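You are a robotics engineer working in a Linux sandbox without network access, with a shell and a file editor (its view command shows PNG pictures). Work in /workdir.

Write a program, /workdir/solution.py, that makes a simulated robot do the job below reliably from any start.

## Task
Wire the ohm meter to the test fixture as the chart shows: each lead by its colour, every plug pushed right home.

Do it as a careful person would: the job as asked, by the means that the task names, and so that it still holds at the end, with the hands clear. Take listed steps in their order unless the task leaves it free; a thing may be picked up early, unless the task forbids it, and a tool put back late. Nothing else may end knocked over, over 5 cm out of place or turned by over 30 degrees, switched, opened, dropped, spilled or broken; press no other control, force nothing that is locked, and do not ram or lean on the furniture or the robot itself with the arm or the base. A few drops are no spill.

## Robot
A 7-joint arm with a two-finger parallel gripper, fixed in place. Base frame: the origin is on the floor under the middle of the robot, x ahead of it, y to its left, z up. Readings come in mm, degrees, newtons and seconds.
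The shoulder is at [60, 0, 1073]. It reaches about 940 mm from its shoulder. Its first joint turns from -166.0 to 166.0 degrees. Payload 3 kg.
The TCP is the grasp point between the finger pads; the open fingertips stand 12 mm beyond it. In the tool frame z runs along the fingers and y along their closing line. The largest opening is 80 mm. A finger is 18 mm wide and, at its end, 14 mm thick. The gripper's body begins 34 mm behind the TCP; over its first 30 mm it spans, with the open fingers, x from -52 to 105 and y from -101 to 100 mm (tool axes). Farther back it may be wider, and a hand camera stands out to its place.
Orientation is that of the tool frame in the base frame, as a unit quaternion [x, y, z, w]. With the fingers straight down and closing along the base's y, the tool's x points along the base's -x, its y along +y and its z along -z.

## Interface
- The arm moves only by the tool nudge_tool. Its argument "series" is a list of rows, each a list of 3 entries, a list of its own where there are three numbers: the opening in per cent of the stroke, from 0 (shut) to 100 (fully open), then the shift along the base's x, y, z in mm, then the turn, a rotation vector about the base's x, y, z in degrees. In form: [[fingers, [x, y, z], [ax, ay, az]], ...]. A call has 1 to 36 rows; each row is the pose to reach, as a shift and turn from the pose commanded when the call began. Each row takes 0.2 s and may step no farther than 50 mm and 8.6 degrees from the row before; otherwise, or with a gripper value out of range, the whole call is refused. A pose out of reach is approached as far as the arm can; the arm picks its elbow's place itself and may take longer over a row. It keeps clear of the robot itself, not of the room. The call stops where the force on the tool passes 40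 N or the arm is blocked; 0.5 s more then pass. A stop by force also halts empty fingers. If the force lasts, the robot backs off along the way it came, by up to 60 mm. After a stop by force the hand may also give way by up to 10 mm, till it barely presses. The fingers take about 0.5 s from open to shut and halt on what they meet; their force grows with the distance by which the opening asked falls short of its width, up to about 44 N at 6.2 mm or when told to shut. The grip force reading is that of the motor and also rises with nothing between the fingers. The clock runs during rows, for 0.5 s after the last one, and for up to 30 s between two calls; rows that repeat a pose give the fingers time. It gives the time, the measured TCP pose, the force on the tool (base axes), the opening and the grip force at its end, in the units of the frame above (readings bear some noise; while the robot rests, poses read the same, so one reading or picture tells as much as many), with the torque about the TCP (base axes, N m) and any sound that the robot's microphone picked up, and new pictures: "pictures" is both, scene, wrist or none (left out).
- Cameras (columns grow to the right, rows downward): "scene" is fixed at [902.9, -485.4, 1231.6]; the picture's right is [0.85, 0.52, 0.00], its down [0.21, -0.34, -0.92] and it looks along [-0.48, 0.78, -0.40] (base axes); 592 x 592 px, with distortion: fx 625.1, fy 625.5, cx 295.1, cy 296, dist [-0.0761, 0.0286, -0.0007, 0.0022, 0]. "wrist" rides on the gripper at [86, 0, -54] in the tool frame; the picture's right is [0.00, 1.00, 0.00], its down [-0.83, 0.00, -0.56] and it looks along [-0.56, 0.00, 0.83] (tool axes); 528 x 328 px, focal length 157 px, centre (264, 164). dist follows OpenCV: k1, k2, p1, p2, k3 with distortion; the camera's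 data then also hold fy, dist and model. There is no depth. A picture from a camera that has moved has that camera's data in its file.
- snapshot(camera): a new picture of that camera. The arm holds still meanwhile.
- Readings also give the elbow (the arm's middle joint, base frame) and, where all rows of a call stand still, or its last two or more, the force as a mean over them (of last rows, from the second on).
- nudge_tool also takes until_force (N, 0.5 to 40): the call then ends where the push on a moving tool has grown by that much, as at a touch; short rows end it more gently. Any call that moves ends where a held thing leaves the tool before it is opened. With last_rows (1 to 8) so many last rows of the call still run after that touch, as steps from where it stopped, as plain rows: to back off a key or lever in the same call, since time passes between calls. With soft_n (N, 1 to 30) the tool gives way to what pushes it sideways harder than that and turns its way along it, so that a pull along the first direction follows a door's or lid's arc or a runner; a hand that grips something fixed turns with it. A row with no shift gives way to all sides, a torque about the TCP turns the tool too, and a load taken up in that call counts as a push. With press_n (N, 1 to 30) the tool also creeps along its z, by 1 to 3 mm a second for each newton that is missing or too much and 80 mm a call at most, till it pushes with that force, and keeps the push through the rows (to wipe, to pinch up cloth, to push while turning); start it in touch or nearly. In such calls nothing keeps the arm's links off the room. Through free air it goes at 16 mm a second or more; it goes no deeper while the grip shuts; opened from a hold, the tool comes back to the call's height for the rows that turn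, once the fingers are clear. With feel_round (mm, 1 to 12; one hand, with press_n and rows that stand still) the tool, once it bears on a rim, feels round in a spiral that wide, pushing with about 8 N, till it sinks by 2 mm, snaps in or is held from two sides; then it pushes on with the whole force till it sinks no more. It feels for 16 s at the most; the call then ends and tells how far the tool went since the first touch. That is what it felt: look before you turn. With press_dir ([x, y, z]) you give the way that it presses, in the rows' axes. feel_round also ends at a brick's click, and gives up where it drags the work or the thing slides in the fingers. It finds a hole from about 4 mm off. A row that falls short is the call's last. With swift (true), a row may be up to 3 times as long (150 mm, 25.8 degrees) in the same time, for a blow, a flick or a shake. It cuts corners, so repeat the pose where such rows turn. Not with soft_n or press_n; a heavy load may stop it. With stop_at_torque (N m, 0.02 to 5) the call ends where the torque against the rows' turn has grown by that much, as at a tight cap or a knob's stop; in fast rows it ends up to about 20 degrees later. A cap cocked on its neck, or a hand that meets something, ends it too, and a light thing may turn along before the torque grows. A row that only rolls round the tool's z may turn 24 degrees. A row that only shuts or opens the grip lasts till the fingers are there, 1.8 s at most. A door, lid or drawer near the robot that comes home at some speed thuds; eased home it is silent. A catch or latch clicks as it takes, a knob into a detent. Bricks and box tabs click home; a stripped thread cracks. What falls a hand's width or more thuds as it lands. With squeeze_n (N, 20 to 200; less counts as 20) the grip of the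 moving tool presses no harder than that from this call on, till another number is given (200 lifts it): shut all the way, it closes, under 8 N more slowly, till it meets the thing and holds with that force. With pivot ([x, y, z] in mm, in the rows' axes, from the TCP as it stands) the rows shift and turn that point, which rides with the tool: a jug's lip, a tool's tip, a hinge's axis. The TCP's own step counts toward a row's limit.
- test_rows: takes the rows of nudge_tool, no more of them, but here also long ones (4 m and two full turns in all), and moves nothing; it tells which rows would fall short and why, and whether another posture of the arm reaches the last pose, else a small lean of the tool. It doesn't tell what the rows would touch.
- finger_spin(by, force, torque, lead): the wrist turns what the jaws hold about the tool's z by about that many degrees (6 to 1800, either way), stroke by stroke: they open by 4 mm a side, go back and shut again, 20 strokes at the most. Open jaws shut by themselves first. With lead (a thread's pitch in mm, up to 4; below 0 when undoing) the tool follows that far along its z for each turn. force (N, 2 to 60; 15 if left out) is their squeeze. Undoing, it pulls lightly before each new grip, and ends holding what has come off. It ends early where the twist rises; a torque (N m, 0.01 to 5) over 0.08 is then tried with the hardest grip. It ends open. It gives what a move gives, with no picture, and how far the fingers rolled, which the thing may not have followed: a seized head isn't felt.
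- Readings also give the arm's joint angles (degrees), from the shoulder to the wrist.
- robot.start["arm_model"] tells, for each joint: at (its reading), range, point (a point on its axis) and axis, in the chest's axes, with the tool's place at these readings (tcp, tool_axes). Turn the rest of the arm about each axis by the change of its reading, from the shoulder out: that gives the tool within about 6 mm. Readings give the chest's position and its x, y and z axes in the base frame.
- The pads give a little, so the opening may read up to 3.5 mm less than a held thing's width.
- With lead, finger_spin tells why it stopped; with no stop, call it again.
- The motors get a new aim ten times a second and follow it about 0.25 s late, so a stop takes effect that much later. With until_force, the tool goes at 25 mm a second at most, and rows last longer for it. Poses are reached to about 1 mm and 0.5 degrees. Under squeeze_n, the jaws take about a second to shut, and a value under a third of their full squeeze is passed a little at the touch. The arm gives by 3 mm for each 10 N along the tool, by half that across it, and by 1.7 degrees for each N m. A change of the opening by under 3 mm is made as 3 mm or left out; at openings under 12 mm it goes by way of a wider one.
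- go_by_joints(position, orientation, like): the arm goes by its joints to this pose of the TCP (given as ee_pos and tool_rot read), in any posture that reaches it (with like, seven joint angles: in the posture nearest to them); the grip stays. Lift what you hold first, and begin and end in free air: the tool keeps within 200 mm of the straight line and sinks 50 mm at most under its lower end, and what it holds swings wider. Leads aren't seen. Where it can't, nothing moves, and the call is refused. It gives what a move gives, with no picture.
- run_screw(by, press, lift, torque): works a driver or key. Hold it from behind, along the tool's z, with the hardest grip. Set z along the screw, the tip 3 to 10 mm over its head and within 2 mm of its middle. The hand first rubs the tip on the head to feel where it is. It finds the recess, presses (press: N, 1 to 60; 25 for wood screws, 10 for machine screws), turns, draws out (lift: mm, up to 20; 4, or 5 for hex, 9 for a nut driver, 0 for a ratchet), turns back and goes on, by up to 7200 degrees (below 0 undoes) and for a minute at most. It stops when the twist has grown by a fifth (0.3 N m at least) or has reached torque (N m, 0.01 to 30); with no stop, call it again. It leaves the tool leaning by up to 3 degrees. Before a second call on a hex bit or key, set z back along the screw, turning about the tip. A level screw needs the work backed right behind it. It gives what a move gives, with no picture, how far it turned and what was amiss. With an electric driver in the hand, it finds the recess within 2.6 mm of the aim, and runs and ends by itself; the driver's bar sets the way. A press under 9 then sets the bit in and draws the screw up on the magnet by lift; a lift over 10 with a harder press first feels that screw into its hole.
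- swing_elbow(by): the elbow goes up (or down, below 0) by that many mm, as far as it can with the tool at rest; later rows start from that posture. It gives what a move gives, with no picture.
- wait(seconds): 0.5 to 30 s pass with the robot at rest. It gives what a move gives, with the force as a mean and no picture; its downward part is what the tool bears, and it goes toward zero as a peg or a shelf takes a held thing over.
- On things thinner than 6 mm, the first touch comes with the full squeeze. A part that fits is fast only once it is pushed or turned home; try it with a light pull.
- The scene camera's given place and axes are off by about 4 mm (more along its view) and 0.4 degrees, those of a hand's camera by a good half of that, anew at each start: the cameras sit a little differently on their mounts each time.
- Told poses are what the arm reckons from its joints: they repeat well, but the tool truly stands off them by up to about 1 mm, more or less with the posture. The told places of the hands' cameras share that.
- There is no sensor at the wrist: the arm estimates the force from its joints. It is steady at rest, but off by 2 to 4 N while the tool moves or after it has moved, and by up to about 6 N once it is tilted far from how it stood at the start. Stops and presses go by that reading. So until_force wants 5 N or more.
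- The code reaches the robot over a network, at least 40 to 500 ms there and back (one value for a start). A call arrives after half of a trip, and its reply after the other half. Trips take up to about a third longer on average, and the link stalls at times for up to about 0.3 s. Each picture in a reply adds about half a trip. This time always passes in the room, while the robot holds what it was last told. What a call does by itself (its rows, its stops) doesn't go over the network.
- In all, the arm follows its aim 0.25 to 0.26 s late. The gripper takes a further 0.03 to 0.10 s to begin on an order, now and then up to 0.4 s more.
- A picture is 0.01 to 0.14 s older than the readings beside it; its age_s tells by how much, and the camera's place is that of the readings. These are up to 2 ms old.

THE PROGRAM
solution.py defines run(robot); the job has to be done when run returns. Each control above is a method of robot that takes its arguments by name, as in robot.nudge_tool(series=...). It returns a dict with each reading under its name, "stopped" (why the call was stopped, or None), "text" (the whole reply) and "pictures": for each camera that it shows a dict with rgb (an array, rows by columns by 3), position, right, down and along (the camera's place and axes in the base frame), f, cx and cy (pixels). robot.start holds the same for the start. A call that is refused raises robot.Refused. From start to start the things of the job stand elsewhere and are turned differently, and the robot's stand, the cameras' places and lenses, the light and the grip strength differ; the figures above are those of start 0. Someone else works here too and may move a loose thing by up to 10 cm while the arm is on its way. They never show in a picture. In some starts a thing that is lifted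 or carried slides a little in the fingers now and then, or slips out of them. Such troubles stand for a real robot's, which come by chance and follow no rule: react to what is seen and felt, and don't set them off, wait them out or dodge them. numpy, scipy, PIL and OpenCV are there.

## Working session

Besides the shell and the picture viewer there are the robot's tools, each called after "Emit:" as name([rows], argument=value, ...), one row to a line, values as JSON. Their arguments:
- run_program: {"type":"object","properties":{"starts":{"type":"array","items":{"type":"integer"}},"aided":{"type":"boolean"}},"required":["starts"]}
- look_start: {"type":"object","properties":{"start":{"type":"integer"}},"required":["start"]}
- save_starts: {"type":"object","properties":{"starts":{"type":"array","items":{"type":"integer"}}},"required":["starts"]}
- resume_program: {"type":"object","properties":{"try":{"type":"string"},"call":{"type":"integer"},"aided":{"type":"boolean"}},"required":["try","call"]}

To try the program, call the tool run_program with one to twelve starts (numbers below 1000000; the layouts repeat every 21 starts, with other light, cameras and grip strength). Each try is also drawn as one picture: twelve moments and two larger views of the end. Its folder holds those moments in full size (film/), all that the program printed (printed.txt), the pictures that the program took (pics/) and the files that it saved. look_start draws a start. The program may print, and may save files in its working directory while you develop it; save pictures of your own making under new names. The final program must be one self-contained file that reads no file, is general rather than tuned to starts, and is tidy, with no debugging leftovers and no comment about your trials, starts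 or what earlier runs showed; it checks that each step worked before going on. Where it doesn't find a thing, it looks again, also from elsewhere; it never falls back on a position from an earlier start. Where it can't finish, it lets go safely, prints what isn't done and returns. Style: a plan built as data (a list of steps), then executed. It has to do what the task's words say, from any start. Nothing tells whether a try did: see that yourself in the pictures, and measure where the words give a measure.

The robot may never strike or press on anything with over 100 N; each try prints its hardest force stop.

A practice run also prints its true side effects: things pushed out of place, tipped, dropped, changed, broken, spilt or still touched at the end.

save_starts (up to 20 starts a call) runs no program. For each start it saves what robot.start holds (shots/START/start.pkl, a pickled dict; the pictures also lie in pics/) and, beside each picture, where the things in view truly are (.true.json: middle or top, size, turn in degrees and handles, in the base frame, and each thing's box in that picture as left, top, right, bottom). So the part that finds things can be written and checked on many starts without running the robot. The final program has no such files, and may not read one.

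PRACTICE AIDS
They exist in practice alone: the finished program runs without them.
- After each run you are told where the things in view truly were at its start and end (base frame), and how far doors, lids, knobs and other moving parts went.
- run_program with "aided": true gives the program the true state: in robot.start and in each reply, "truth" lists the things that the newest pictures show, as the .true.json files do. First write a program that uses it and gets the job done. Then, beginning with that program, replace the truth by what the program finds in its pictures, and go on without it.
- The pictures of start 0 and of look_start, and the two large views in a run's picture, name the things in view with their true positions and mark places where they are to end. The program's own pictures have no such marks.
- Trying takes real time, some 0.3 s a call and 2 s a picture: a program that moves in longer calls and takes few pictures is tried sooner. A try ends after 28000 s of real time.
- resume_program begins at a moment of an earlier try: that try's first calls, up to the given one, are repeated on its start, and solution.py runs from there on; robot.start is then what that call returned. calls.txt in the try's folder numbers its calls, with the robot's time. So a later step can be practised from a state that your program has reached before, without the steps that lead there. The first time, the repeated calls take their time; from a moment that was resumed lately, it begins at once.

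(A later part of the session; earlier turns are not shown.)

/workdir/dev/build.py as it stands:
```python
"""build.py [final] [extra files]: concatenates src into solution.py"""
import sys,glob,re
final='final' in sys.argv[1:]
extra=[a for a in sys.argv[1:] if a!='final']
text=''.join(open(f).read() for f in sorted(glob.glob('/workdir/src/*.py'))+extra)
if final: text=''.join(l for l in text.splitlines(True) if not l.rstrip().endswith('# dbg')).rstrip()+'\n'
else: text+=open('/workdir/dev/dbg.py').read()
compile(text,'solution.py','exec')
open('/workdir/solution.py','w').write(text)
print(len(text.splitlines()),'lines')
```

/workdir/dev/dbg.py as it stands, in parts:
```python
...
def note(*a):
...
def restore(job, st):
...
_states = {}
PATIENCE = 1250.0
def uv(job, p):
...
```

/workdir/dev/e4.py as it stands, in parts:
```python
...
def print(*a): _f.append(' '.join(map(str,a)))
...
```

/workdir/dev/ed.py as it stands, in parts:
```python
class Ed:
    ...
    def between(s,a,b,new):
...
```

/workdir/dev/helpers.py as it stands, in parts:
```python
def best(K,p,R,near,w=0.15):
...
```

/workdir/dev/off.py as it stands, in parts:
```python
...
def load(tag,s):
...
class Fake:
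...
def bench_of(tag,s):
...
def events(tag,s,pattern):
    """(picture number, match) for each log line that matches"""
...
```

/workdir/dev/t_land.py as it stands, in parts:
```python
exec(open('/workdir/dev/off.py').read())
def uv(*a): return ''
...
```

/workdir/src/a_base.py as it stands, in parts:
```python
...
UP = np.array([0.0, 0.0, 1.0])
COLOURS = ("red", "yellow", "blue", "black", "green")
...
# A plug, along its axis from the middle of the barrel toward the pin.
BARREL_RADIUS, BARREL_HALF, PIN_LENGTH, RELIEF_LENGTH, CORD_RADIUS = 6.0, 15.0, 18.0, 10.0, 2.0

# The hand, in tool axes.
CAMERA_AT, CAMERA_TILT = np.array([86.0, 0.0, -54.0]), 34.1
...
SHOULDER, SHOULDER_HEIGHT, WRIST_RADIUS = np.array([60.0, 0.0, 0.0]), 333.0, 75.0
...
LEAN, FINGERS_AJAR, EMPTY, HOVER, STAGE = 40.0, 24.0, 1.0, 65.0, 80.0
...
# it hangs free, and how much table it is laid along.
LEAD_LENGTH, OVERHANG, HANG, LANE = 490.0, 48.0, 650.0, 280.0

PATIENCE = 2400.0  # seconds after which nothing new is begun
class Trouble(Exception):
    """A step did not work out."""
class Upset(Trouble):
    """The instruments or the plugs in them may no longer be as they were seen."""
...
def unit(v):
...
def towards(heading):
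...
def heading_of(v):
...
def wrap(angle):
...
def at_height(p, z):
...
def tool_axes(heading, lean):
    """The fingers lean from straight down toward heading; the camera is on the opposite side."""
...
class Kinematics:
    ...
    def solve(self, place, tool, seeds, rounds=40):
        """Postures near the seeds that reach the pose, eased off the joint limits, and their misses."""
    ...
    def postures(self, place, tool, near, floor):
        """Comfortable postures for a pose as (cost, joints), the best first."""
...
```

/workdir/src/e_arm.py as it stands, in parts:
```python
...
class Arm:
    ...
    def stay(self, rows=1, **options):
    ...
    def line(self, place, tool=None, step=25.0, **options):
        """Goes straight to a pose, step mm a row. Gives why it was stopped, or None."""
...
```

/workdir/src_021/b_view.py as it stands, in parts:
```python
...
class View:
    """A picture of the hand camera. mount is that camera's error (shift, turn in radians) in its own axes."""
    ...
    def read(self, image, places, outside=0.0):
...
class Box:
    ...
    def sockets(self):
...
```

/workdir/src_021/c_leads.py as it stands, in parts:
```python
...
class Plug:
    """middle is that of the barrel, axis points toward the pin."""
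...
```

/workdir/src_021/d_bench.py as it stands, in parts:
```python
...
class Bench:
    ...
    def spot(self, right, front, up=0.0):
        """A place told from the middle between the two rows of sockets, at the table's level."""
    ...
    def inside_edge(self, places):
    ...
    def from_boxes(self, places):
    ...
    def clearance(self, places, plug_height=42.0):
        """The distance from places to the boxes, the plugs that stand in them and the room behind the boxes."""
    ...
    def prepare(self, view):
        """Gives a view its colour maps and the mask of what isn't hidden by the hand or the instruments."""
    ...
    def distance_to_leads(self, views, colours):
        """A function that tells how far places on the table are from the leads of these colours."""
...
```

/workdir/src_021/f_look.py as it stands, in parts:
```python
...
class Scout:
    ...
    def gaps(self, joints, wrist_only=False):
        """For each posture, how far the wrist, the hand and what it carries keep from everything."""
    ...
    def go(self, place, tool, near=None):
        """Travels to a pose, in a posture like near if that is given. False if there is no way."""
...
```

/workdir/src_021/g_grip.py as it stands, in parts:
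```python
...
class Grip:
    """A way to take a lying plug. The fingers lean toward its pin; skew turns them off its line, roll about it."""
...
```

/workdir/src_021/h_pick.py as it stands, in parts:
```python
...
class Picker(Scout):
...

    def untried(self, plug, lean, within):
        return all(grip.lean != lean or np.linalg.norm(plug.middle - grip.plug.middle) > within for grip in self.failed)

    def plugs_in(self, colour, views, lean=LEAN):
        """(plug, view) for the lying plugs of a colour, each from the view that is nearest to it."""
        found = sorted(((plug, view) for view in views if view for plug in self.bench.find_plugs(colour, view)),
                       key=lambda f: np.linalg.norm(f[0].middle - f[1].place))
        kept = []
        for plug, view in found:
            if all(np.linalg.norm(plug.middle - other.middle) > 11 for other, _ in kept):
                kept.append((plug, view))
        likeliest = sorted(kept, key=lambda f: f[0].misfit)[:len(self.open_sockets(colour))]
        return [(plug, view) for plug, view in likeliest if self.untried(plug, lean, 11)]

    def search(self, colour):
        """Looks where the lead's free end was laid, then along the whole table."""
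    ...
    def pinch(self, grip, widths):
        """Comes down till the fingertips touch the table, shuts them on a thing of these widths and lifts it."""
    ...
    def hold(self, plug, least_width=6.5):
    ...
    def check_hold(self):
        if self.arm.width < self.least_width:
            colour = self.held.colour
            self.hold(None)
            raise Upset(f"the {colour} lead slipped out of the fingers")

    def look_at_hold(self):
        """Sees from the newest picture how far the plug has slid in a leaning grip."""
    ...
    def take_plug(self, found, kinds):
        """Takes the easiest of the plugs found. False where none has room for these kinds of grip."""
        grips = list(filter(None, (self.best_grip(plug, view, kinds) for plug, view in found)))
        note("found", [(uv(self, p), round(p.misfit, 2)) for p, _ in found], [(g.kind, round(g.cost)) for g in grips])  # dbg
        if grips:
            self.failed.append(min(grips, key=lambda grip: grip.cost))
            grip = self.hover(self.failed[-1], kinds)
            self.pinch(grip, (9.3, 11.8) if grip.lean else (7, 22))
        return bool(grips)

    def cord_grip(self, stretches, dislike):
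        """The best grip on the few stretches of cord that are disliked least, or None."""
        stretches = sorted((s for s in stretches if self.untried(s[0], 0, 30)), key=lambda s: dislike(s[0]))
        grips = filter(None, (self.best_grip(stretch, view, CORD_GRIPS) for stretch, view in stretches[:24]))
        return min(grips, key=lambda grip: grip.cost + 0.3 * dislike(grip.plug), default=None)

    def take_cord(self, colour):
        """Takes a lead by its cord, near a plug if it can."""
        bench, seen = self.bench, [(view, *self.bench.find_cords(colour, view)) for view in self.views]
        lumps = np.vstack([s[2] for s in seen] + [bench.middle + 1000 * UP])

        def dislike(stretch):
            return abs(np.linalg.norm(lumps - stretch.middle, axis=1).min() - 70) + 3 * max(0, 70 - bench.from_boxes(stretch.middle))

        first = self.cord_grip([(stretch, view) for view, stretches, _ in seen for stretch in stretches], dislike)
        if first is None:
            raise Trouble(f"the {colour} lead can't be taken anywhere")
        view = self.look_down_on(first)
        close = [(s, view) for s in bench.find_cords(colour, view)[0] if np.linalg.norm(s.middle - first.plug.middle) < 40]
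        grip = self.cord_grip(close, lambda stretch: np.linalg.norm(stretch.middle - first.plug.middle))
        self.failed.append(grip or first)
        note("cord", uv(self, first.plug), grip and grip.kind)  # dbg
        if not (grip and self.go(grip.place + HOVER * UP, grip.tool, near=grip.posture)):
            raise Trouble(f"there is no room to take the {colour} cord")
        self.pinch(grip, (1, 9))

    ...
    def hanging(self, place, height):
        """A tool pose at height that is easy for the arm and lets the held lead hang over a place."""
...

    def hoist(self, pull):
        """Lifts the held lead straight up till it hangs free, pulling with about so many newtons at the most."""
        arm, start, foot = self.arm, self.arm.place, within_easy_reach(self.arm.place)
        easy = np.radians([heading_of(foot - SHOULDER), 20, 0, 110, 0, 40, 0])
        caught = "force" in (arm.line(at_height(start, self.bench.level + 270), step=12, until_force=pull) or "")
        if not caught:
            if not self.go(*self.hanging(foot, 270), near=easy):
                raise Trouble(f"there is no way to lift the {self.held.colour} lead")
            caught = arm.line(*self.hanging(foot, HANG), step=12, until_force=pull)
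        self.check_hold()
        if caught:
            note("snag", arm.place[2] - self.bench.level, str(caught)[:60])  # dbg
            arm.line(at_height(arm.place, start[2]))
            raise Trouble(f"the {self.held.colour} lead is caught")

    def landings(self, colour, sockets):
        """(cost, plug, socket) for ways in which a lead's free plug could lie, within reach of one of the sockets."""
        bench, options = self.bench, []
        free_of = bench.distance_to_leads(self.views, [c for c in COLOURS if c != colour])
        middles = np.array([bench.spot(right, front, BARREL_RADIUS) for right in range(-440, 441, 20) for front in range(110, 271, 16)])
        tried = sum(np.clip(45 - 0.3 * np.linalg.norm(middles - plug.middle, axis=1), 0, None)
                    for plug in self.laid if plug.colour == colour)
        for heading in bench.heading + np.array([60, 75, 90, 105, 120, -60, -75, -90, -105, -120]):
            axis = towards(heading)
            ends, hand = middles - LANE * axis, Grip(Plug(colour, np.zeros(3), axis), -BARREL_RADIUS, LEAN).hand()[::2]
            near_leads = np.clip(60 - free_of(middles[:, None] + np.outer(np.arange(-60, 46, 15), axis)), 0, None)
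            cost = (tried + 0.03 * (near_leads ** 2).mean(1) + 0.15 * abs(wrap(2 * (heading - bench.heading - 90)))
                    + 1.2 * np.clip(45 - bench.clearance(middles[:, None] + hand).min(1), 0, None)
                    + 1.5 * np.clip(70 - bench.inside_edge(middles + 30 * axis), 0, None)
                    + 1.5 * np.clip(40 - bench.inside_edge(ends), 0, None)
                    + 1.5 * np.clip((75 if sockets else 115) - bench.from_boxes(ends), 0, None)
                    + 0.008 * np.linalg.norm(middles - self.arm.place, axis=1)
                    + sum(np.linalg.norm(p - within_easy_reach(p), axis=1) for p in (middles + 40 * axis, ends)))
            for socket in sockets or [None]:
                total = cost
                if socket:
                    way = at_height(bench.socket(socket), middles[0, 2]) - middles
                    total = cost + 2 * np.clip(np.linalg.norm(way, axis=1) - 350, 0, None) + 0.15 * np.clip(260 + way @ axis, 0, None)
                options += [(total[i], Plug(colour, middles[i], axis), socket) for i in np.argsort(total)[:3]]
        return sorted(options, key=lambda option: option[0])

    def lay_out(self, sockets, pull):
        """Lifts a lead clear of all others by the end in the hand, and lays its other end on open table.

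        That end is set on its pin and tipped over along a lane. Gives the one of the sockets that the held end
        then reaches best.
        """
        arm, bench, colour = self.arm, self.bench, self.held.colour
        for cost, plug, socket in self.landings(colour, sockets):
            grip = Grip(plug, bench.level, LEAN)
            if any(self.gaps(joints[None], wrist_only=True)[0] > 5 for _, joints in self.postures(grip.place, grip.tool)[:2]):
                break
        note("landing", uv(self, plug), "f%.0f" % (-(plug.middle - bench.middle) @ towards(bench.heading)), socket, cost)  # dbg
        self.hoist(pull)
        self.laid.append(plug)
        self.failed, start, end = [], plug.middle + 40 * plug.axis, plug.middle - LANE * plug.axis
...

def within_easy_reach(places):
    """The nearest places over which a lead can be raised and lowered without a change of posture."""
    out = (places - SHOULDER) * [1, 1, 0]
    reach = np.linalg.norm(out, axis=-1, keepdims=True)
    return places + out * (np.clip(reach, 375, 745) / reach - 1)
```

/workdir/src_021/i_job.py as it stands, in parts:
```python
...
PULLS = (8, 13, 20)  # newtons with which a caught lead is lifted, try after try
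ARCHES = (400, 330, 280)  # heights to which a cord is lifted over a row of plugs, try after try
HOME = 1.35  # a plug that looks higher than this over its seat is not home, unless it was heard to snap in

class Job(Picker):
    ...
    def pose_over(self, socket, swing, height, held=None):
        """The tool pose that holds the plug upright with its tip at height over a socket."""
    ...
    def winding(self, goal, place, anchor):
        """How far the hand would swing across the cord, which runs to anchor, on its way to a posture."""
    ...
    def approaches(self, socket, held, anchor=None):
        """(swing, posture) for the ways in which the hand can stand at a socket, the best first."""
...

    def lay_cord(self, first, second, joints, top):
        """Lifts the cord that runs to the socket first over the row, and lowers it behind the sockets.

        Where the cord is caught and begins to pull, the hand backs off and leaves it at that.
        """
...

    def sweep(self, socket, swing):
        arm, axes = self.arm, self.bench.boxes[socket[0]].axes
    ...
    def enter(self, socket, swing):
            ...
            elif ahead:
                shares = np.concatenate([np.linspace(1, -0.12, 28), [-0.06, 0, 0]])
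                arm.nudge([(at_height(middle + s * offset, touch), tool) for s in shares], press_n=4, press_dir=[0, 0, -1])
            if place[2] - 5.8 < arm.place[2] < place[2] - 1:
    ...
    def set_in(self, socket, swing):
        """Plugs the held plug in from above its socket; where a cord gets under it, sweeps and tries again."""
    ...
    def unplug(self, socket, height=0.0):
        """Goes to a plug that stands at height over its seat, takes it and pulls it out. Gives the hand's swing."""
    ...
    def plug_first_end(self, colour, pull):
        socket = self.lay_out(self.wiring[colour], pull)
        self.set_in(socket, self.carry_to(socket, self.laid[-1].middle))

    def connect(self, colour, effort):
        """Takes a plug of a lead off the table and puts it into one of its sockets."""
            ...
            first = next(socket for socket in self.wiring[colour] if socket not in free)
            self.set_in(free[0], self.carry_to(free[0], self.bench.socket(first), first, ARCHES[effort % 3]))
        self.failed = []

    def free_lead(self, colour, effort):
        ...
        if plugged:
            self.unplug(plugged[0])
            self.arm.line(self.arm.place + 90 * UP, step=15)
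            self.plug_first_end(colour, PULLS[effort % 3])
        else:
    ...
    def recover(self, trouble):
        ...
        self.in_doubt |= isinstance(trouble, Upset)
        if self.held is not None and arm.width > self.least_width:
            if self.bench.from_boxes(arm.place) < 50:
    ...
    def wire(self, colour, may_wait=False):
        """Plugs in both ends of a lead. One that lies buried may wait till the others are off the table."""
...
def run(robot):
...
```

```bash
cd /workdir && cat > /tmp/p2.py <<'EOF'
import sys
sys.path.insert(0,'/workdir/dev'); from ed import Ed
with Ed('h_pick.py') as e:
    e.between("    def untried(self", "    def plugs_in(", '''    def failures_at(self, plug, lean, within=11):
        return sum(grip.lean == lean and np.linalg.norm(plug.middle - grip.plug.middle) < within for grip in self.failed)

''')
    e.rep("if self.untried(plug, lean, 11)]", "if self.failures_at(plug, lean) < 2]")
    e.rep("""            self.failed.append(min(grips, key=lambda grip: grip.cost))
""", """            self.failed.append(min(grips, key=lambda grip: grip.cost + 50 * self.failures_at(grip.plug, grip.lean)))
""")
    e.rep("(s for s in stretches if self.untried(s[0], 0, 30))", "(s for s in stretches if not self.failures_at(s[0], 0, 30))")
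    e.rep("""        if self.arm.width < self.least_width:
            colour = self.held.colour
            self.hold(None)
            raise Upset(f"the {colour} lead slipped out of the fingers")
""", """        if self.arm.width < self.least_width:
            raise Upset(f"the {self.held.colour} lead slipped in the fingers")
""")
    e.rep("self.pinch(grip, (1, 9))", "self.pinch(grip, (1.5, 9))")
    e.between("    def hoist(self, pull):", "        if not caught:", '''    def hoist(self, pull):
        """Lifts the held lead till it hangs free over the table, pulling with about so many newtons at the most."""
        arm, bench, start = self.arm, self.bench, self.arm.place
        foot = within_easy_reach(start + bench.inward * max(0, 120 - bench.inside_edge(start)))
        easy = np.radians([heading_of(foot - SHOULDER), 20, 0, 110, 0, 40, 0])
        caught = "force" in (arm.line(at_height(foot, bench.level + 270), step=12, until_force=pull + 3) or "")
''')
    e.between("    def landings(self", "def within_easy_reach", '''    def landings(self, colour, sockets):
        """(cost, plug, lane, socket) for ways in which a lead's free plug could lie, within reach of one of the sockets.

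        The plug tips over along a lane; on the way to the socket, the cord turns it about its pin toward the instruments.
        """
        bench, options = self.bench, []
        free_of = bench.distance_to_leads(self.views, [c for c in COLOURS if c != colour])
        middles = np.array([bench.spot(right, front, BARREL_RADIUS) for right in range(-440, 441, 20) for front in range(110, 271, 16)])
        tried = sum(np.clip(45 - 0.3 * np.linalg.norm(middles - plug.middle, axis=1), 0, None)
                    for plug in self.laid if plug.colour == colour)
        for side, bearing in itertools.product((1, -1), (60, 75, 90, 105)):
            lane, axis = (towards(bench.heading + side * (bearing + turned)) for turned in (0, 30 if sockets else 10))
            tips, hand = middles + TIP * axis, Grip(Plug(colour, np.zeros(3), axis), -BARREL_RADIUS, LEAN).hand()[::2]
            ends = tips - LANE * lane
            near_leads = np.clip(60 - free_of(middles[:, None] + np.outer(np.arange(-60, 46, 15), axis)), 0, None)
            cost = (tried + 0.03 * (near_leads ** 2).mean(1) + 0.3 * abs(bearing - 90)
                    + 1.2 * np.clip(28 - bench.clearance(middles[:, None] + hand).min(1), 0, None)
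                    + 1.5 * np.clip(65 - bench.inside_edge(tips), 0, None)
                    + 1.5 * np.clip((20 if sockets else 50) - bench.inside_edge(ends), 0, None)
                    + 1.5 * np.clip((75 if sockets else 115) - bench.from_boxes(ends), 0, None)
                    + 0.008 * np.linalg.norm(middles - self.arm.place, axis=1)
                    + sum(np.linalg.norm(p - within_easy_reach(p), axis=1) for p in (tips, ends)))
            for socket in sockets or [None]:
                total = cost
                if socket:
                    way = at_height(bench.socket(socket), middles[0, 2]) - middles
                    total = cost + 2 * np.clip(np.linalg.norm(way, axis=1) - 340, 0, None) + 0.15 * np.clip(260 + way @ lane, 0, None)
                options += [(total[i], Plug(colour, middles[i], axis), lane, socket) for i in np.argsort(total)[:3]]
        return sorted(options, key=lambda option: option[0])

    def lay_out(self, sockets, pull):
        """Lifts a lead clear of all others by the end in the hand, and lays its other end on open table.

        That end is set on its pin and tipped over along a lane. Gives the one of the sockets that the held end
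        then reaches best.
        """
        arm, bench, colour = self.arm, self.bench, self.held.colour
        for cost, plug, lane, socket in self.landings(colour, sockets):
            grip = Grip(plug, bench.level, LEAN)
            if any(self.gaps(joints[None], wrist_only=True)[0] > 5 for _, joints in self.postures(grip.place, grip.tool)[:2]):
                break
        note("landing", uv(self, plug), "f%.0f" % (-(plug.middle - bench.middle) @ towards(bench.heading)), socket, cost)  # dbg
        self.hoist(pull)
        self.laid.append(plug)
        self.failed, start, end = [], plug.tip + 7 * lane, plug.tip - LANE * lane
        self.rest = Grip(Plug(colour, end, -lane), bench.level, LEAN if sockets else 0)
        stopped = (arm.line(*self.hanging(start, HANG), step=14) or arm.stay(8)
                   or arm.line(*self.hanging(start, LEAD_LENGTH + 55), step=12)
                   or arm.line(*self.hanging(end, 250), step=14))
        self.check_hold()
        if stopped:
            raise Upset(f"the {colour} lead could not be laid out: {stopped}")
        return socket


''')
with Ed('a_base.py') as e:
    e.rep("490.0, 48.0, 650.0, 280.0", "490.0, 48.0, 650.0, 310.0")
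    e.rep("""BARREL_RADIUS, BARREL_HALF, PIN_LENGTH, RELIEF_LENGTH, CORD_RADIUS = 6.0, 15.0, 18.0, 10.0, 2.0
""", """BARREL_RADIUS, BARREL_HALF, PIN_LENGTH, RELIEF_LENGTH, CORD_RADIUS = 6.0, 15.0, 18.0, 10.0, 2.0
TIP = BARREL_HALF + PIN_LENGTH
""")
with Ed('i_job.py') as e:
    e.rep("""ARCHES = (400, 330, 280)  # heights to which a cord is lifted over a row of plugs, try after try
""", """# The hand's way that lifts a cord over the row of plugs and lowers it behind them, with the pin turned away from the
# cord: (share of the way between the lead's sockets, behind the row, share of the arch's height, the fingers' lean).
ARCH = [(0.3, -110, 0, 20), (0.25, -90, 1, 20), (0.15, 25, 0.97, 20), (0.55, 25, 0.65, 25), (1, 20, 0, 35)]
ARCH_HEIGHTS = (400, 330, 280)  # try after try
""")
    e.between("    def lay_cord(self", "    def sweep(self", '''    def way_over(self, first, second, top):
        """(place, lean) for the hand on its way from a lead's first socket to its second."""
        start, end = self.bench.socket(first), self.bench.socket(second)
        return [(start + share * (end - start) + behind * self.bench.inward + max(155, height * top) * UP, lean)
                for share, behind, height, lean in ARCH]

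    def way_beside(self, socket, anchor):
        """(place, lean) for the hand on its way to a socket, such that the cord to anchor trails along the row."""
        place, right = self.bench.socket(socket), towards(self.bench.heading - 90)
        return [(place + 80 * np.sign((anchor - place) @ right) * right - 30 * self.bench.inward + 155 * UP, 25)]

    def lead_along(self, way, heading, joints):
        """Leads the held plug along a way that ends near the posture joints.

        Where the cord is caught and begins to pull, the hand backs off and leaves it at that.
        """
        arm, poses = self.arm, [(place, tool_axes(heading, lean)) for place, lean in way]
        for place, tool in poses[::-1]:
            joints = arm.kinematics.solve(place, tool, [joints])[0][0]
        if not self.go(*poses[0], near=joints):
            note("no lead along")  # dbg
            return
        for place, tool in poses[1:]:
            back = unit(arm.place - place)
            stopped = arm.line(place, tool, step=10, until_force=7)
            if stopped: note("lay", stopped[:60], np.linalg.norm(arm.place - place), arm.force)  # dbg
            self.check_hold()
            if stopped:
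                arm.line(arm.place + 30 * back, step=10)
                break

    def carry_to(self, socket, anchor, way):
        """Brings the held plug, whose cord runs to anchor, along a way over a socket. Gives the hand's swing."""
        for swing, joints in self.approaches(socket, self.held, anchor):
            note("carry", socket, swing, "wound", self.winding(joints, self.bench.socket(socket), anchor))  # dbg
            self.lead_along(way, self.bench.boxes[socket[0]].heading + 90 + swing, joints)
            if self.go(*self.pose_over(socket, swing, STAGE), near=joints):
                return swing
        raise Trouble(f"there is no way to the {socket[0]}'s socket")

''')
    e.rep("""                shares = np.concatenate([np.linspace(1, -0.12, 28), [-0.06, 0, 0]])
""", """                past = -2.3 / abs(ahead)
                shares = np.concatenate([np.linspace(1, past, 30), [past / 2, 0, 0]])
""")
    e.rep("""        socket = self.lay_out(self.wiring[colour], pull)
        self.set_in(socket, self.carry_to(socket, self.laid[-1].middle))
""", """        socket = self.lay_out(self.wiring[colour], pull)
        anchor = self.laid[-1].middle
        self.set_in(socket, self.carry_to(socket, anchor, self.way_beside(socket, anchor)))
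""")
    e.rep("""            self.set_in(free[0], self.carry_to(free[0], self.bench.socket(first), first, ARCHES[effort % 3]))
""", """            way = self.way_over(first, free[0], ARCH_HEIGHTS[effort % 3])
            self.set_in(free[0], self.carry_to(free[0], self.bench.socket(first), way))
""")
    e.rep("""            self.unplug(plugged[0])
            self.arm.line""", """            self.unplug(plugged[0])
            self.look_at_hold()
            self.arm.line""")
    e.rep("if self.held is not None and arm.width > self.least_width:", "if self.held is not None and arm.width > EMPTY:")
EOF
python3 /tmp/p2.py; grep -n "class Plug" -A28 src/c_leads.py; cat dev/t_land.py
```

```text
20:class Plug:
21-    """middle is that of the barrel, axis points toward the pin."""
22-
23-    def __init__(self, colour, middle, axis, misfit=1.0):
24-        self.colour, self.middle, self.axis, self.misfit = colour, np.array(middle, float), unit(axis), misfit
25-
26-    @property
27-    def heading(self):
28-        return heading_of(self.axis)
29-
30-    @property
31-    def tip(self):
32-        return self.middle + (BARREL_HALF + PIN_LENGTH) * self.axis
33-
34-    def moved(self, rotation, shift):
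35-        return Plug(self.colour, rotation @ self.middle + shift, rotation @ self.axis, self.misfit)
36-
37-    def depth_in_outline(self, view, pixels):
38-        """How many pixels deep these pixels lie in the outline of the barrel and its strain relief."""
39-        side = unit(np.cross(self.axis, self.middle - view.place))
40-        angles = np.radians(np.arange(0, 360, 15.0))
41-        ring = np.outer(np.cos(angles), side) + np.outer(np.sin(angles), np.cross(self.axis, side))
42-        ends = view.pixel(self.middle + np.outer([-BARREL_HALF, BARREL_HALF], self.axis))
43-        normals = towards(heading_of(ends[1] - ends[0]) + np.degrees(angles))[:, :2]
44-        along, depths = pixels @ normals.T, []
45-        for part in (((BARREL_HALF, BARREL_RADIUS), (-BARREL_HALF, BARREL_RADIUS)),
46-                     ((-BARREL_HALF + 1, 3.8), (-BARREL_HALF - RELIEF_LENGTH - 4, CORD_RADIUS))):
47-            rims = np.vstack([self.middle + s * self.axis + radius * ring for s, radius in part])
48-            depths.append(((view.pixel(rims) @ normals.T).max(0) - along).min(1))
exec(open('/workdir/dev/off.py').read())
def uv(*a): return ''
tiles=[]
for s in sys.argv[2].split(','):
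    b=bench_of(sys.argv[1],s); log=load(sys.argv[1],s)
    n=next(events(sys.argv[1],s,'mount'))[0]
    views=[b.prepare(View(r,b.mount)) for r in log[n+1:n+4]]
    job=Job(Fake(log[0])); job.bench=b; job.views=views; job.wiring=b.wiring; b.seated={}; job.arm.reply=log[n+3]
    sheet=Sheet(b.spot(30,150,3),b.heading-90,530,140,0.9); P=sheet.places()
    d=np.array([np.linalg.norm(P-v.place,axis=-1)+1e4*(v.read(v.open.astype(np.float32),P)<0.99) for v in views]); im=np.array([v.read(v.rgb,P) for v in views])
    im=np.take_along_axis(im,d.argmin(0)[None,...,None],0)[0]
    im=np.ascontiguousarray((np.clip(im,0,1)*255).astype(np.uint8)); out=[]
    t=time.process_time(); order=[x[1] for x in job.plan()[:5]]
    for c,col in zip(COLOURS,[(255,0,0),(255,200,0),(0,0,255),(0,0,0),(0,160,0)]):
        cost,p,sock=job.landings(c,b.wiring[c])[0]
        g=[job.best_grip(pl,v,LEANING_GRIPS) for pl,v in job.plugs_in(c,views)]
        out.append('%s %.0f %s %s'%(c,cost,sock[0][0],[x and round(x.cost) for x in g]))
        cv2.arrowedLine(im,tuple(sheet.pixel(p.middle-60*p.axis).astype(int)),tuple(sheet.pixel(p.tip).astype(int)),col,1)
    print(s,[c[:3] for c in order],'; '.join(out),round(time.process_time()-t,1))
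    im=im[::-1].copy(); cv2.putText(im,s,(4,20),0,0.6,(255,0,255)); tiles.append(im)
sheet_of(tiles,2)
```

```bash
cd /workdir && sed -i 's/return self.middle + (BARREL_HALF + PIN_LENGTH) \* self.axis/return self.middle + TIP * self.axis/' src/c_leads.py && cat > dev/t_land2.py <<'EOF'
exec(open('/workdir/dev/off.py').read())
def uv(job, p):
    b = job.bench
    return 'u%.0f d%.0f e%.0f h%.0f' % ((p.middle - b.middle) @ towards(b.heading - 90), b.from_boxes(p.middle), b.inside_edge(p.middle), wrap(p.heading - b.heading))
for s in sys.argv[2].split(','):
    b=bench_of(sys.argv[1],s); log=load(sys.argv[1],s)
    n=next(events(sys.argv[1],s,'mount'))[0]
    views=[b.prepare(View(r,b.mount)) for r in log[n+1:n+4]]
    job=Job(Fake(log[0])); job.bench=b; job.views=views; job.wiring=b.wiring; b.seated={}; job.arm.reply=log[n+3]
    out=[]
    for empty in (0,1):
        if empty:
            b.seated={k:c for c,v in b.wiring.items() for k in v}
            b.distance_to_leads=lambda *a:(lambda p:np.full(p.shape[:-1],100.))
        for c in ('blue','yellow') if not empty else ('red','green','black'):
            cost,p,lane,sock=job.landings(c,b.wiring[c])[0]
            g=Grip(p,b.level,LEAN)
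            out.append('%s %.0f %s cl%.0f'%(c[0],cost,uv(job,p),b.clearance(g.hand()).min()))
    print(s,'; '.join(out))
EOF
python3 dev/t_land2.py 021 1,2,4,5,7,13,15,17
```

```text
1 b 2 u-400 d210 e114 h120 cl81; y 2 u-420 d227 e114 h120 cl94; r 4 u-440 d244 e114 h120 cl105; g 1 u-300 d141 e114 h120 cl31; b 1 u-340 d165 e114 h120 cl57
2 b 2 u-400 d221 e86 h120 cl96; y 6 u-400 d221 e86 h120 cl96; r 5 u40 d152 e86 h-120 cl22; g 1 u-320 d130 e134 h120 cl28; b 1 u-360 d159 e134 h120 cl49
4 b 2 u-400 d178 e168 h120 cl58; y 2 u-440 d227 e136 h120 cl95; r 3 u60 d165 e88 h-120 cl33; g 1 u-320 d131 e136 h120 cl28; b 1 u-360 d159 e136 h120 cl48
5 b 3 u-380 d209 e88 h120 cl89; y 9 u-380 d209 e88 h120 cl89; r 3 u60 d149 e104 h-120 cl30; g 1 u-320 d133 e136 h120 cl29; b 1 u-360 d173 e120 h120 cl60
7 b 9 u-400 d228 e82 h120 cl102; y 2 u-440 d259 e82 h120 cl118; r 3 u60 d161 e82 h-120 cl29; g 1 u-320 d137 e130 h120 cl33; b 1 u-340 d151 e130 h120 cl46
13 b 7 u440 d230 e156 h-120 cl97; y 6 u300 d180 e92 h-120 cl48; r 3 u60 d148 e108 h-120 cl32; g 2 u-300 d155 e92 h120 cl33; b 4 u180 d171 e92 h-120 cl40
15 b 8 u420 d243 e114 h-120 cl110; y 7 u300 d184 e98 h-120 cl51; r 3 u60 d143 e114 h-120 cl34; g 1 u-320 d135 e130 h120 cl31; b 1 u-360 d163 e130 h120 cl53
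17 b 2 u-400 d222 e90 h120 cl96; y 2 u-440 d245 e106 h120 cl106; r 5 u-440 d237 e122 h120 cl101; g 1 u-320 d144 e122 h120 cl38; b 1 u-360 d171 e122 h120 cl58
```

```bash
cd /workdir && cat > dev/mkres2.py <<'EOF'
"""mkres2.py tag:start:call:colour ...: builds a solution that wires that colour from any of these moments"""
import sys,pickle,glob,subprocess
S={}
for a in sys.argv[1:]:
    tag,s,call,colour=a.split(':')
    d=sorted(glob.glob(f'/workdir/runs/{tag}*_start{s}'))[-1]
    T={int(l.split()[0]):float(l.split()[1]) for l in open(d+'/calls.txt') if l.split()[0].isdigit()}
    S[T[int(call)]]=(pickle.load(open(d+'/states.pkl','rb'))[int(call)],colour)
open('/workdir/dev/_state.py','w').write('import pickle\nSTATES = pickle.loads(%r)\n'%pickle.dumps(S)+'''
def resume(robot):
    global PATIENCE
    job = Job(robot); state, colours = STATES[min(STATES, key=lambda t: abs(t - robot.start['time']))]
    restore(job, state); PATIENCE = robot.start['time'] + 160 * len(colours.split(','))
    for colour in colours.split(','): job.wire(colour)
''')
subprocess.run(['python3','/workdir/dev/build.py','/workdir/dev/_state.py'])
EOF
python3 dev/mkres2.py 021:2:87:blue 021:7:124:yellow
```

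```text
1817 lines
```

Emit:
resume_program(try="021_start2", call=87, aided=true)

```text
start 2: the program ran to its end; ended at 289 s after 53 calls; force stops 0; side effects: none; picture: runs/023_start2/film.png
truly, at the start (base frame, mm): red lead middle [208.0, 635.0, 742.0]; red plug middle [324.0, 542.0, 746.0], turned -125.0 degrees; red plug middle [296.0, 514.0, 746.0], turned -131.0 degrees; yellow lead middle [405.0, 282.0, 742.0]; yellow plug middle [288.0, 375.0, 746.0], turned -148.0 degrees; yellow plug middle [317.0, 403.0, 746.0], turned -145.0 degrees; blue lead middle [701.0, 250.0, 742.0]; blue plug middle [602.0, 137.0, 746.0], turned 139.0 degrees; blue plug middle [576.0, 167.0, 746.0], turned 152.0 degrees; black lead middle [109.0, 537.0, 741.0]; black plug middle [251.0, 489.0, 746.0], turned 63.0 degrees; black plug middle [233.0, 453.0, 746.0], turned 63.0 degrees; green lead middle [535.0, 387.0, 742.0]; green plug middle [392.0, 432.0, 746.0], turned -139.0 degrees; green plug middle [409.0, 468.0, 746.0], turned 77.0 degrees; ohm meter middle [368.0, 686.0, 767.0], turned -45.0 degrees
truly, at the end (base frame, mm): red lead middle [208.0, 635.0, 742.0]; red plug middle [324.0, 542.0, 746.0], turned -125.0 degrees; red plug middle [296.0, 514.0, 746.0], turned -131.0 degrees; yellow lead middle [405.0, 282.0, 742.0]; yellow plug middle [288.0, 375.0, 746.0], turned -148.0 degrees; yellow plug middle [317.0, 403.0, 746.0], turned -145.0 degrees; blue lead middle [474.0, 580.0, 832.0]; blue plug middle [341.0, 659.0, 806.0], turned -138.0 degrees; blue plug middle [565.0, 470.0, 806.0], turned 59.0 degrees; black lead middle [109.0, 537.0, 741.0]; black plug middle [251.0, 489.0, 746.0], turned 63.0 degrees; black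 plug middle [233.0, 453.0, 746.0], turned 63.0 degrees; green lead middle [535.0, 387.0, 742.0]; green plug middle [392.0, 432.0, 746.0], turned -139.0 degrees; green plug middle [409.0, 468.0, 746.0], turned 115.0 degrees; ohm meter middle [368.0, 686.0, 767.0], turned -45.0 degrees
```

Emit:
resume_program(try="021_start7", call=124, aided=true)

```text
start 7: the program ran to its end; ended at 426 s after 78 calls; force stops 0; side effects: none; picture: runs/024_start7/film.png
truly, at the start (base frame, mm): red lead middle [139.0, 625.0, 742.0]; red plug middle [255.0, 530.0, 746.0], turned -125.0 degrees; red plug middle [226.0, 502.0, 746.0], turned -132.0 degrees; yellow lead middle [471.0, 264.0, 743.0]; yellow plug middle [328.0, 311.0, 746.0], turned -138.0 degrees; yellow plug middle [345.0, 344.0, 746.0], turned 10.0 degrees; blue lead middle [742.0, 193.0, 742.0]; blue plug middle [607.0, 128.0, 746.0], turned 116.0 degrees; blue plug middle [595.0, 166.0, 746.0], turned 129.0 degrees; black lead middle [170.0, 515.0, 742.0]; black plug middle [283.0, 418.0, 746.0], turned -13.0 degrees; black plug middle [254.0, 391.0, 746.0], turned -110.0 degrees; green lead middle [417.0, 348.0, 743.0]; green plug middle [307.0, 450.0, 746.0], turned 40.0 degrees; green plug middle [338.0, 475.0, 746.0], turned 40.0 degrees; ohm meter middle [332.0, 651.0, 767.0], turned -45.0 degrees
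truly, at the end (base frame, mm): red lead middle [140.0, 625.0, 742.0]; red plug middle [255.0, 530.0, 746.0], turned -124.0 degrees; red plug middle [226.0, 502.0, 746.0], turned -131.0 degrees; yellow lead middle [366.0, 580.0, 835.0]; yellow plug middle [277.0, 652.0, 806.0], turned -118.0 degrees; yellow plug middle [425.0, 516.0, 806.0], turned 52.0 degrees; blue lead middle [456.0, 568.0, 824.0]; blue plug middle [305.0, 624.0, 806.0], turned 37.0 degrees; black lead middle [170.0, 515.0, 742.0]; black plug middle [283.0, 418.0, 746.0], turned -13.0 degrees; black plug middle [254.0, 391.0, 746.0], turned -110.0 degrees; green lead middle [376.0, 331.0, 742.0]; green plug middle [299.0, 457.0, 746.0], turned -171.0 degrees; green plug middle [341.0, 479.0, 746.0], turned 35.0 degrees; ohm meter middle [332.0, 651.0, 767.0], turned -45.0 degrees; test fixture middle [510.0, 490.0, 777.0], turned -43.0 degrees
```

```bash
cd /workdir; ls runs | tail -3; for d in $(ls -d runs/02[3-9]*); do echo $d; cut -c1-200 $d/dbg.txt; done
```

```text
022_start2
023_start2
024_start7
runs/023_start2
== blue 0 #1 #2 #3
found [('u441 d219 e184 h-108', 0.02)] [((40.0, 0, 0), 5)] #4
close u440 d218 e184 h-109 0.03 moved 1.22
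take (40.0, 0, 0) clutter 1.49 high 0.15
width 11.10 #5
slide 0.30 T(ax-1 tilt0)
carry ('meter', 2) 6 wound 0.00 #6
slide -1.30 T(ax-1 tilt1)
enter 0 0 0.36 [-0.1, 0. ,-0.4]
enter 10 0 -0.64 [ 0.3,-0.4,-0.7]
enter -7 0 3.86 [-0.2,-0.1,-6.3]
push -2.16 21.60 SNAP
end: calls 53 time 289.00 cpu 1.21
runs/024_start7
== yellow 0 #1 #2 #3
found [('u123 d183 e63 h109', 0.04), ('u112 d147 e98 h108', 0.05)] [((40.0, 0, 0), 25), ((40.0, 0, 0), 13)] #4
close u109 d148 e97 h108 0.03 moved 2.72
take (40.0, 0, 0) clutter 5.30 high 0.15
width 10.70 #5
slide -0.10 T(ax-0 tilt-2)
landing u360 d156 e162 h-120 f110 ('fixture', 0) 2.12
carry ('fixture', 0) 0 wound 0.00 #6
slide -0.90 T(ax-1 tilt1)
enter 0 0 7.95 [-0.2, 0.9,-8. ]
push -0.45 0.60 SNAP
== yellow 46 #7
found [('u363 d159 e161 h-105', 0.04)] [((40.0, 0, 0), 2)] #8
close u362 d158 e161 h-105 0.04 moved 0.63
take (40.0, 0, 0) clutter 1.13 high 0.05
width 11.10 #9
slide 0.50 T(ax1 tilt-2)
carry ('meter', 1) 6 wound 0.00 #10
slide 1.90 T(ax1 tilt1)
enter 0 0 8.70 [ 0.6,-0.1,-8.7]
push -0.70 2.30 SNAP
end: calls 78 time 426.30 cpu 2.56
```

```bash
cd /workdir && python3 - <<'EOF'
import glob,re
for d in sorted(glob.glob('runs/021_start*')):
    for b in open(d+'/dbg.txt').read().split('\n== ')[1:]:
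        for part in re.split(r'\nslide ',b)[1:]:
            E=re.findall(r'\nenter (-?\d+) (\S+) (\S+) \[(.*?)\]',part)
            if len(E)>1:
                c=re.search(r"carry \('(\w)\w+', (\d)\) (\S+)",b)
                print(d[14:],b.split()[0],'1st' if 'landing' in b else '2nd',c and c[1]+c[2],part.split('\n')[0][:22],' '.join('%s/%s:%.1f>%.1f'%(e[0],e[1],float(e[2]),-float(e[3].split(',')[2])) for e in E),'SNAP' if 'SNAP' in part else 'no')
EOF
```

```text
14 yellow 1st f0 -0.50 T(ax-0 tilt2) 0/0:0.9>0.9 10/0:-0.2>0.9 -7/0:4.2>10.8 SNAP
14 black 2nd m3 0.30 T(ax-0 tilt4) 0/0:0.7>0.7 10/0:-0.1>1.3 -7/0:4.8>12.0 SNAP
15 yellow 1st f0 -0.90 T(ax-1 tilt3) 0/0:0.2>0.2 10/0:0.2>5.8 SNAP
15 blue 1st f3 1.10 T(ax0 tilt11) 0/0:1.1>1.4 10/0:1.4>6.7 no
15 black 2nd m3 -2.30 T(ax-1 tilt1) 0/0:-0.6>-0.6 10/0:-0.8>0.3 -7/0:-0.6>-0.3 10/1.50:-0.6>-0.7 10/-1.50:-0.6>8.0 no
15 black 2nd m3 -2.30 T(ax-2 tilt2) 0/0:-0.7>-0.7 10/0:-0.6>0.4 -7/0:-0.6>0.4 10/1.50:-0.4>-0.3 10/-1.50:-0.7>7.7 SNAP
15 green 1st m4 1.30 T(ax1 tilt7) 0/0:1.1>1.1 10/0:1.2>5.8 SNAP
17 black 1st m3 -0.70 T(ax-0 tilt2) 0/0:0.4>0.4 10/0:-0.6>10.5 SNAP
17 black 2nd f4 -0.50 T(ax-1 tilt2) 0/0:0.9>0.9 10/0:-0.3>0.2 -7/0:1.7>9.5 no
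17 yellow 1st f0 -0.70 T(ax-2 tilt4) 0/0:0.4>0.4 10/0:0.4>10.7 SNAP
17 red 2nd f1 -0.50 T(ax-1 tilt3) 0/0:0.8>0.8 10/0:0.1>11.1 SNAP
18 yellow 1st f0 0.10 T(ax0 tilt4) 0/0:-0.0>-0.0 10/0:0.1>0.4 -7/0:0.1>6.4 SNAP
18 yellow 2nd m1 -2.10 T(ax-1 tilt5) 0/0:-1.2>-1.2 10/0:-1.4>-1.1 -7/0:-0.9>6.8 SNAP
18 black 2nd m3 -0.30 T(ax0 tilt8) 0/0:0.2>0.2 10/0:0.5>10.0 SNAP
2 blue 1st f3 -1.70 T(ax-1 tilt1) 0/0:0.2>0.2 10/0:-0.7>-0.6 -7/0:-0.7>10.1 SNAP
3 blue 1st f3 -0.90 T(ax-1 tilt7) 0/0:0.7>0.7 10/0:0.6>6.4 SNAP
3 blue 1st m2 3.30 T(ax4 tilt6) 0/0:0.8>0.9 10/0:0.6>0.9 -7/0:6.2>7.5 no
3 yellow 1st f0 -0.50 T(ax-0 tilt6) 0/0:0.8>0.8 10/0:1.1>6.6 SNAP
3 black 1st f4 -0.90 T(ax-0 tilt3) 0/0:0.1>0.1 10/0:-0.1>0.7 -7/0:4.4>9.7 SNAP
3 black 2nd m3 0.30 T(ax0 tilt5) 0/0:0.7>0.7 10/0:0.6>1.2 -7/0:5.3>6.9 SNAP
4 black 1st f4 0.10 T(ax-0 tilt3) 0/0:0.1>0.1 10/0:0.3>0.7 -7/0:0.6>7.0 SNAP
4 red 2nd m0 0.10 T(ax0 tilt4) 0/0:-0.0>-0.0 10/0:-0.1>0.7 -7/0:4.4>6.2 SNAP
4 green 1st f2 -1.50 T(ax-2 tilt2) 0/0:0.9>0.9 10/0:0.6>1.8 -7/0:5.3>5.9 SNAP
5 green 1st f2 0.70 T(ax2 tilt1) 0/0:-0.7>-0.7 10/0:0.6>1.2 -7/0:4.7>6.3 SNAP
6 blue 2nd m2 -4.50 T(ax-6 tilt1) 0/0:0.4>0.4 10/0:0.2>3.4 -7/0:2.7>1.9 10/1.50:1.4>5.7 10/-1.50:5.3>12.6 no
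6 blue 1st m2 -6.70 T(ax-10 tilt10) 0/0:2.3>2.6 10/0:2.7>3.0 -7/0:3.0>4.5 10/1.50:0.2>15.9 no
7 blue 1st m2 -1.10 T(ax-1 tilt3) 0/0:0.1>0.1 10/0:0.3>10.9 SNAP
7 blue 2nd f3 -0.10 T(ax-0 tilt4) 0/0:-0.1>-0.0 10/0:-0.1>9.1 SNAP
7 yellow 1st f0 0.10 T(ax-0 tilt2) 0/0:1.4>5.0 10/0:0.1>8.9 SNAP
7 yellow 2nd m1 0.70 T(ax-0 tilt4) 0/0:1.2>1.3 10/0:1.0>6.4 SNAP
7 black 1st m3 -0.70 T(ax-1 tilt6) 0/0:0.1>0.1 10/0:0.1>6.0 SNAP
7 green 2nd m4 -0.10 T(ax-1 tilt9) 0/0:1.7>1.9 10/0:1.9>6.9 SNAP
```

```bash
cd /workdir && sed -i 's/^PATIENCE = 1250.0/PATIENCE = 1450.0/' dev/dbg.py && python3 dev/build.py
```

```text
1809 lines
```

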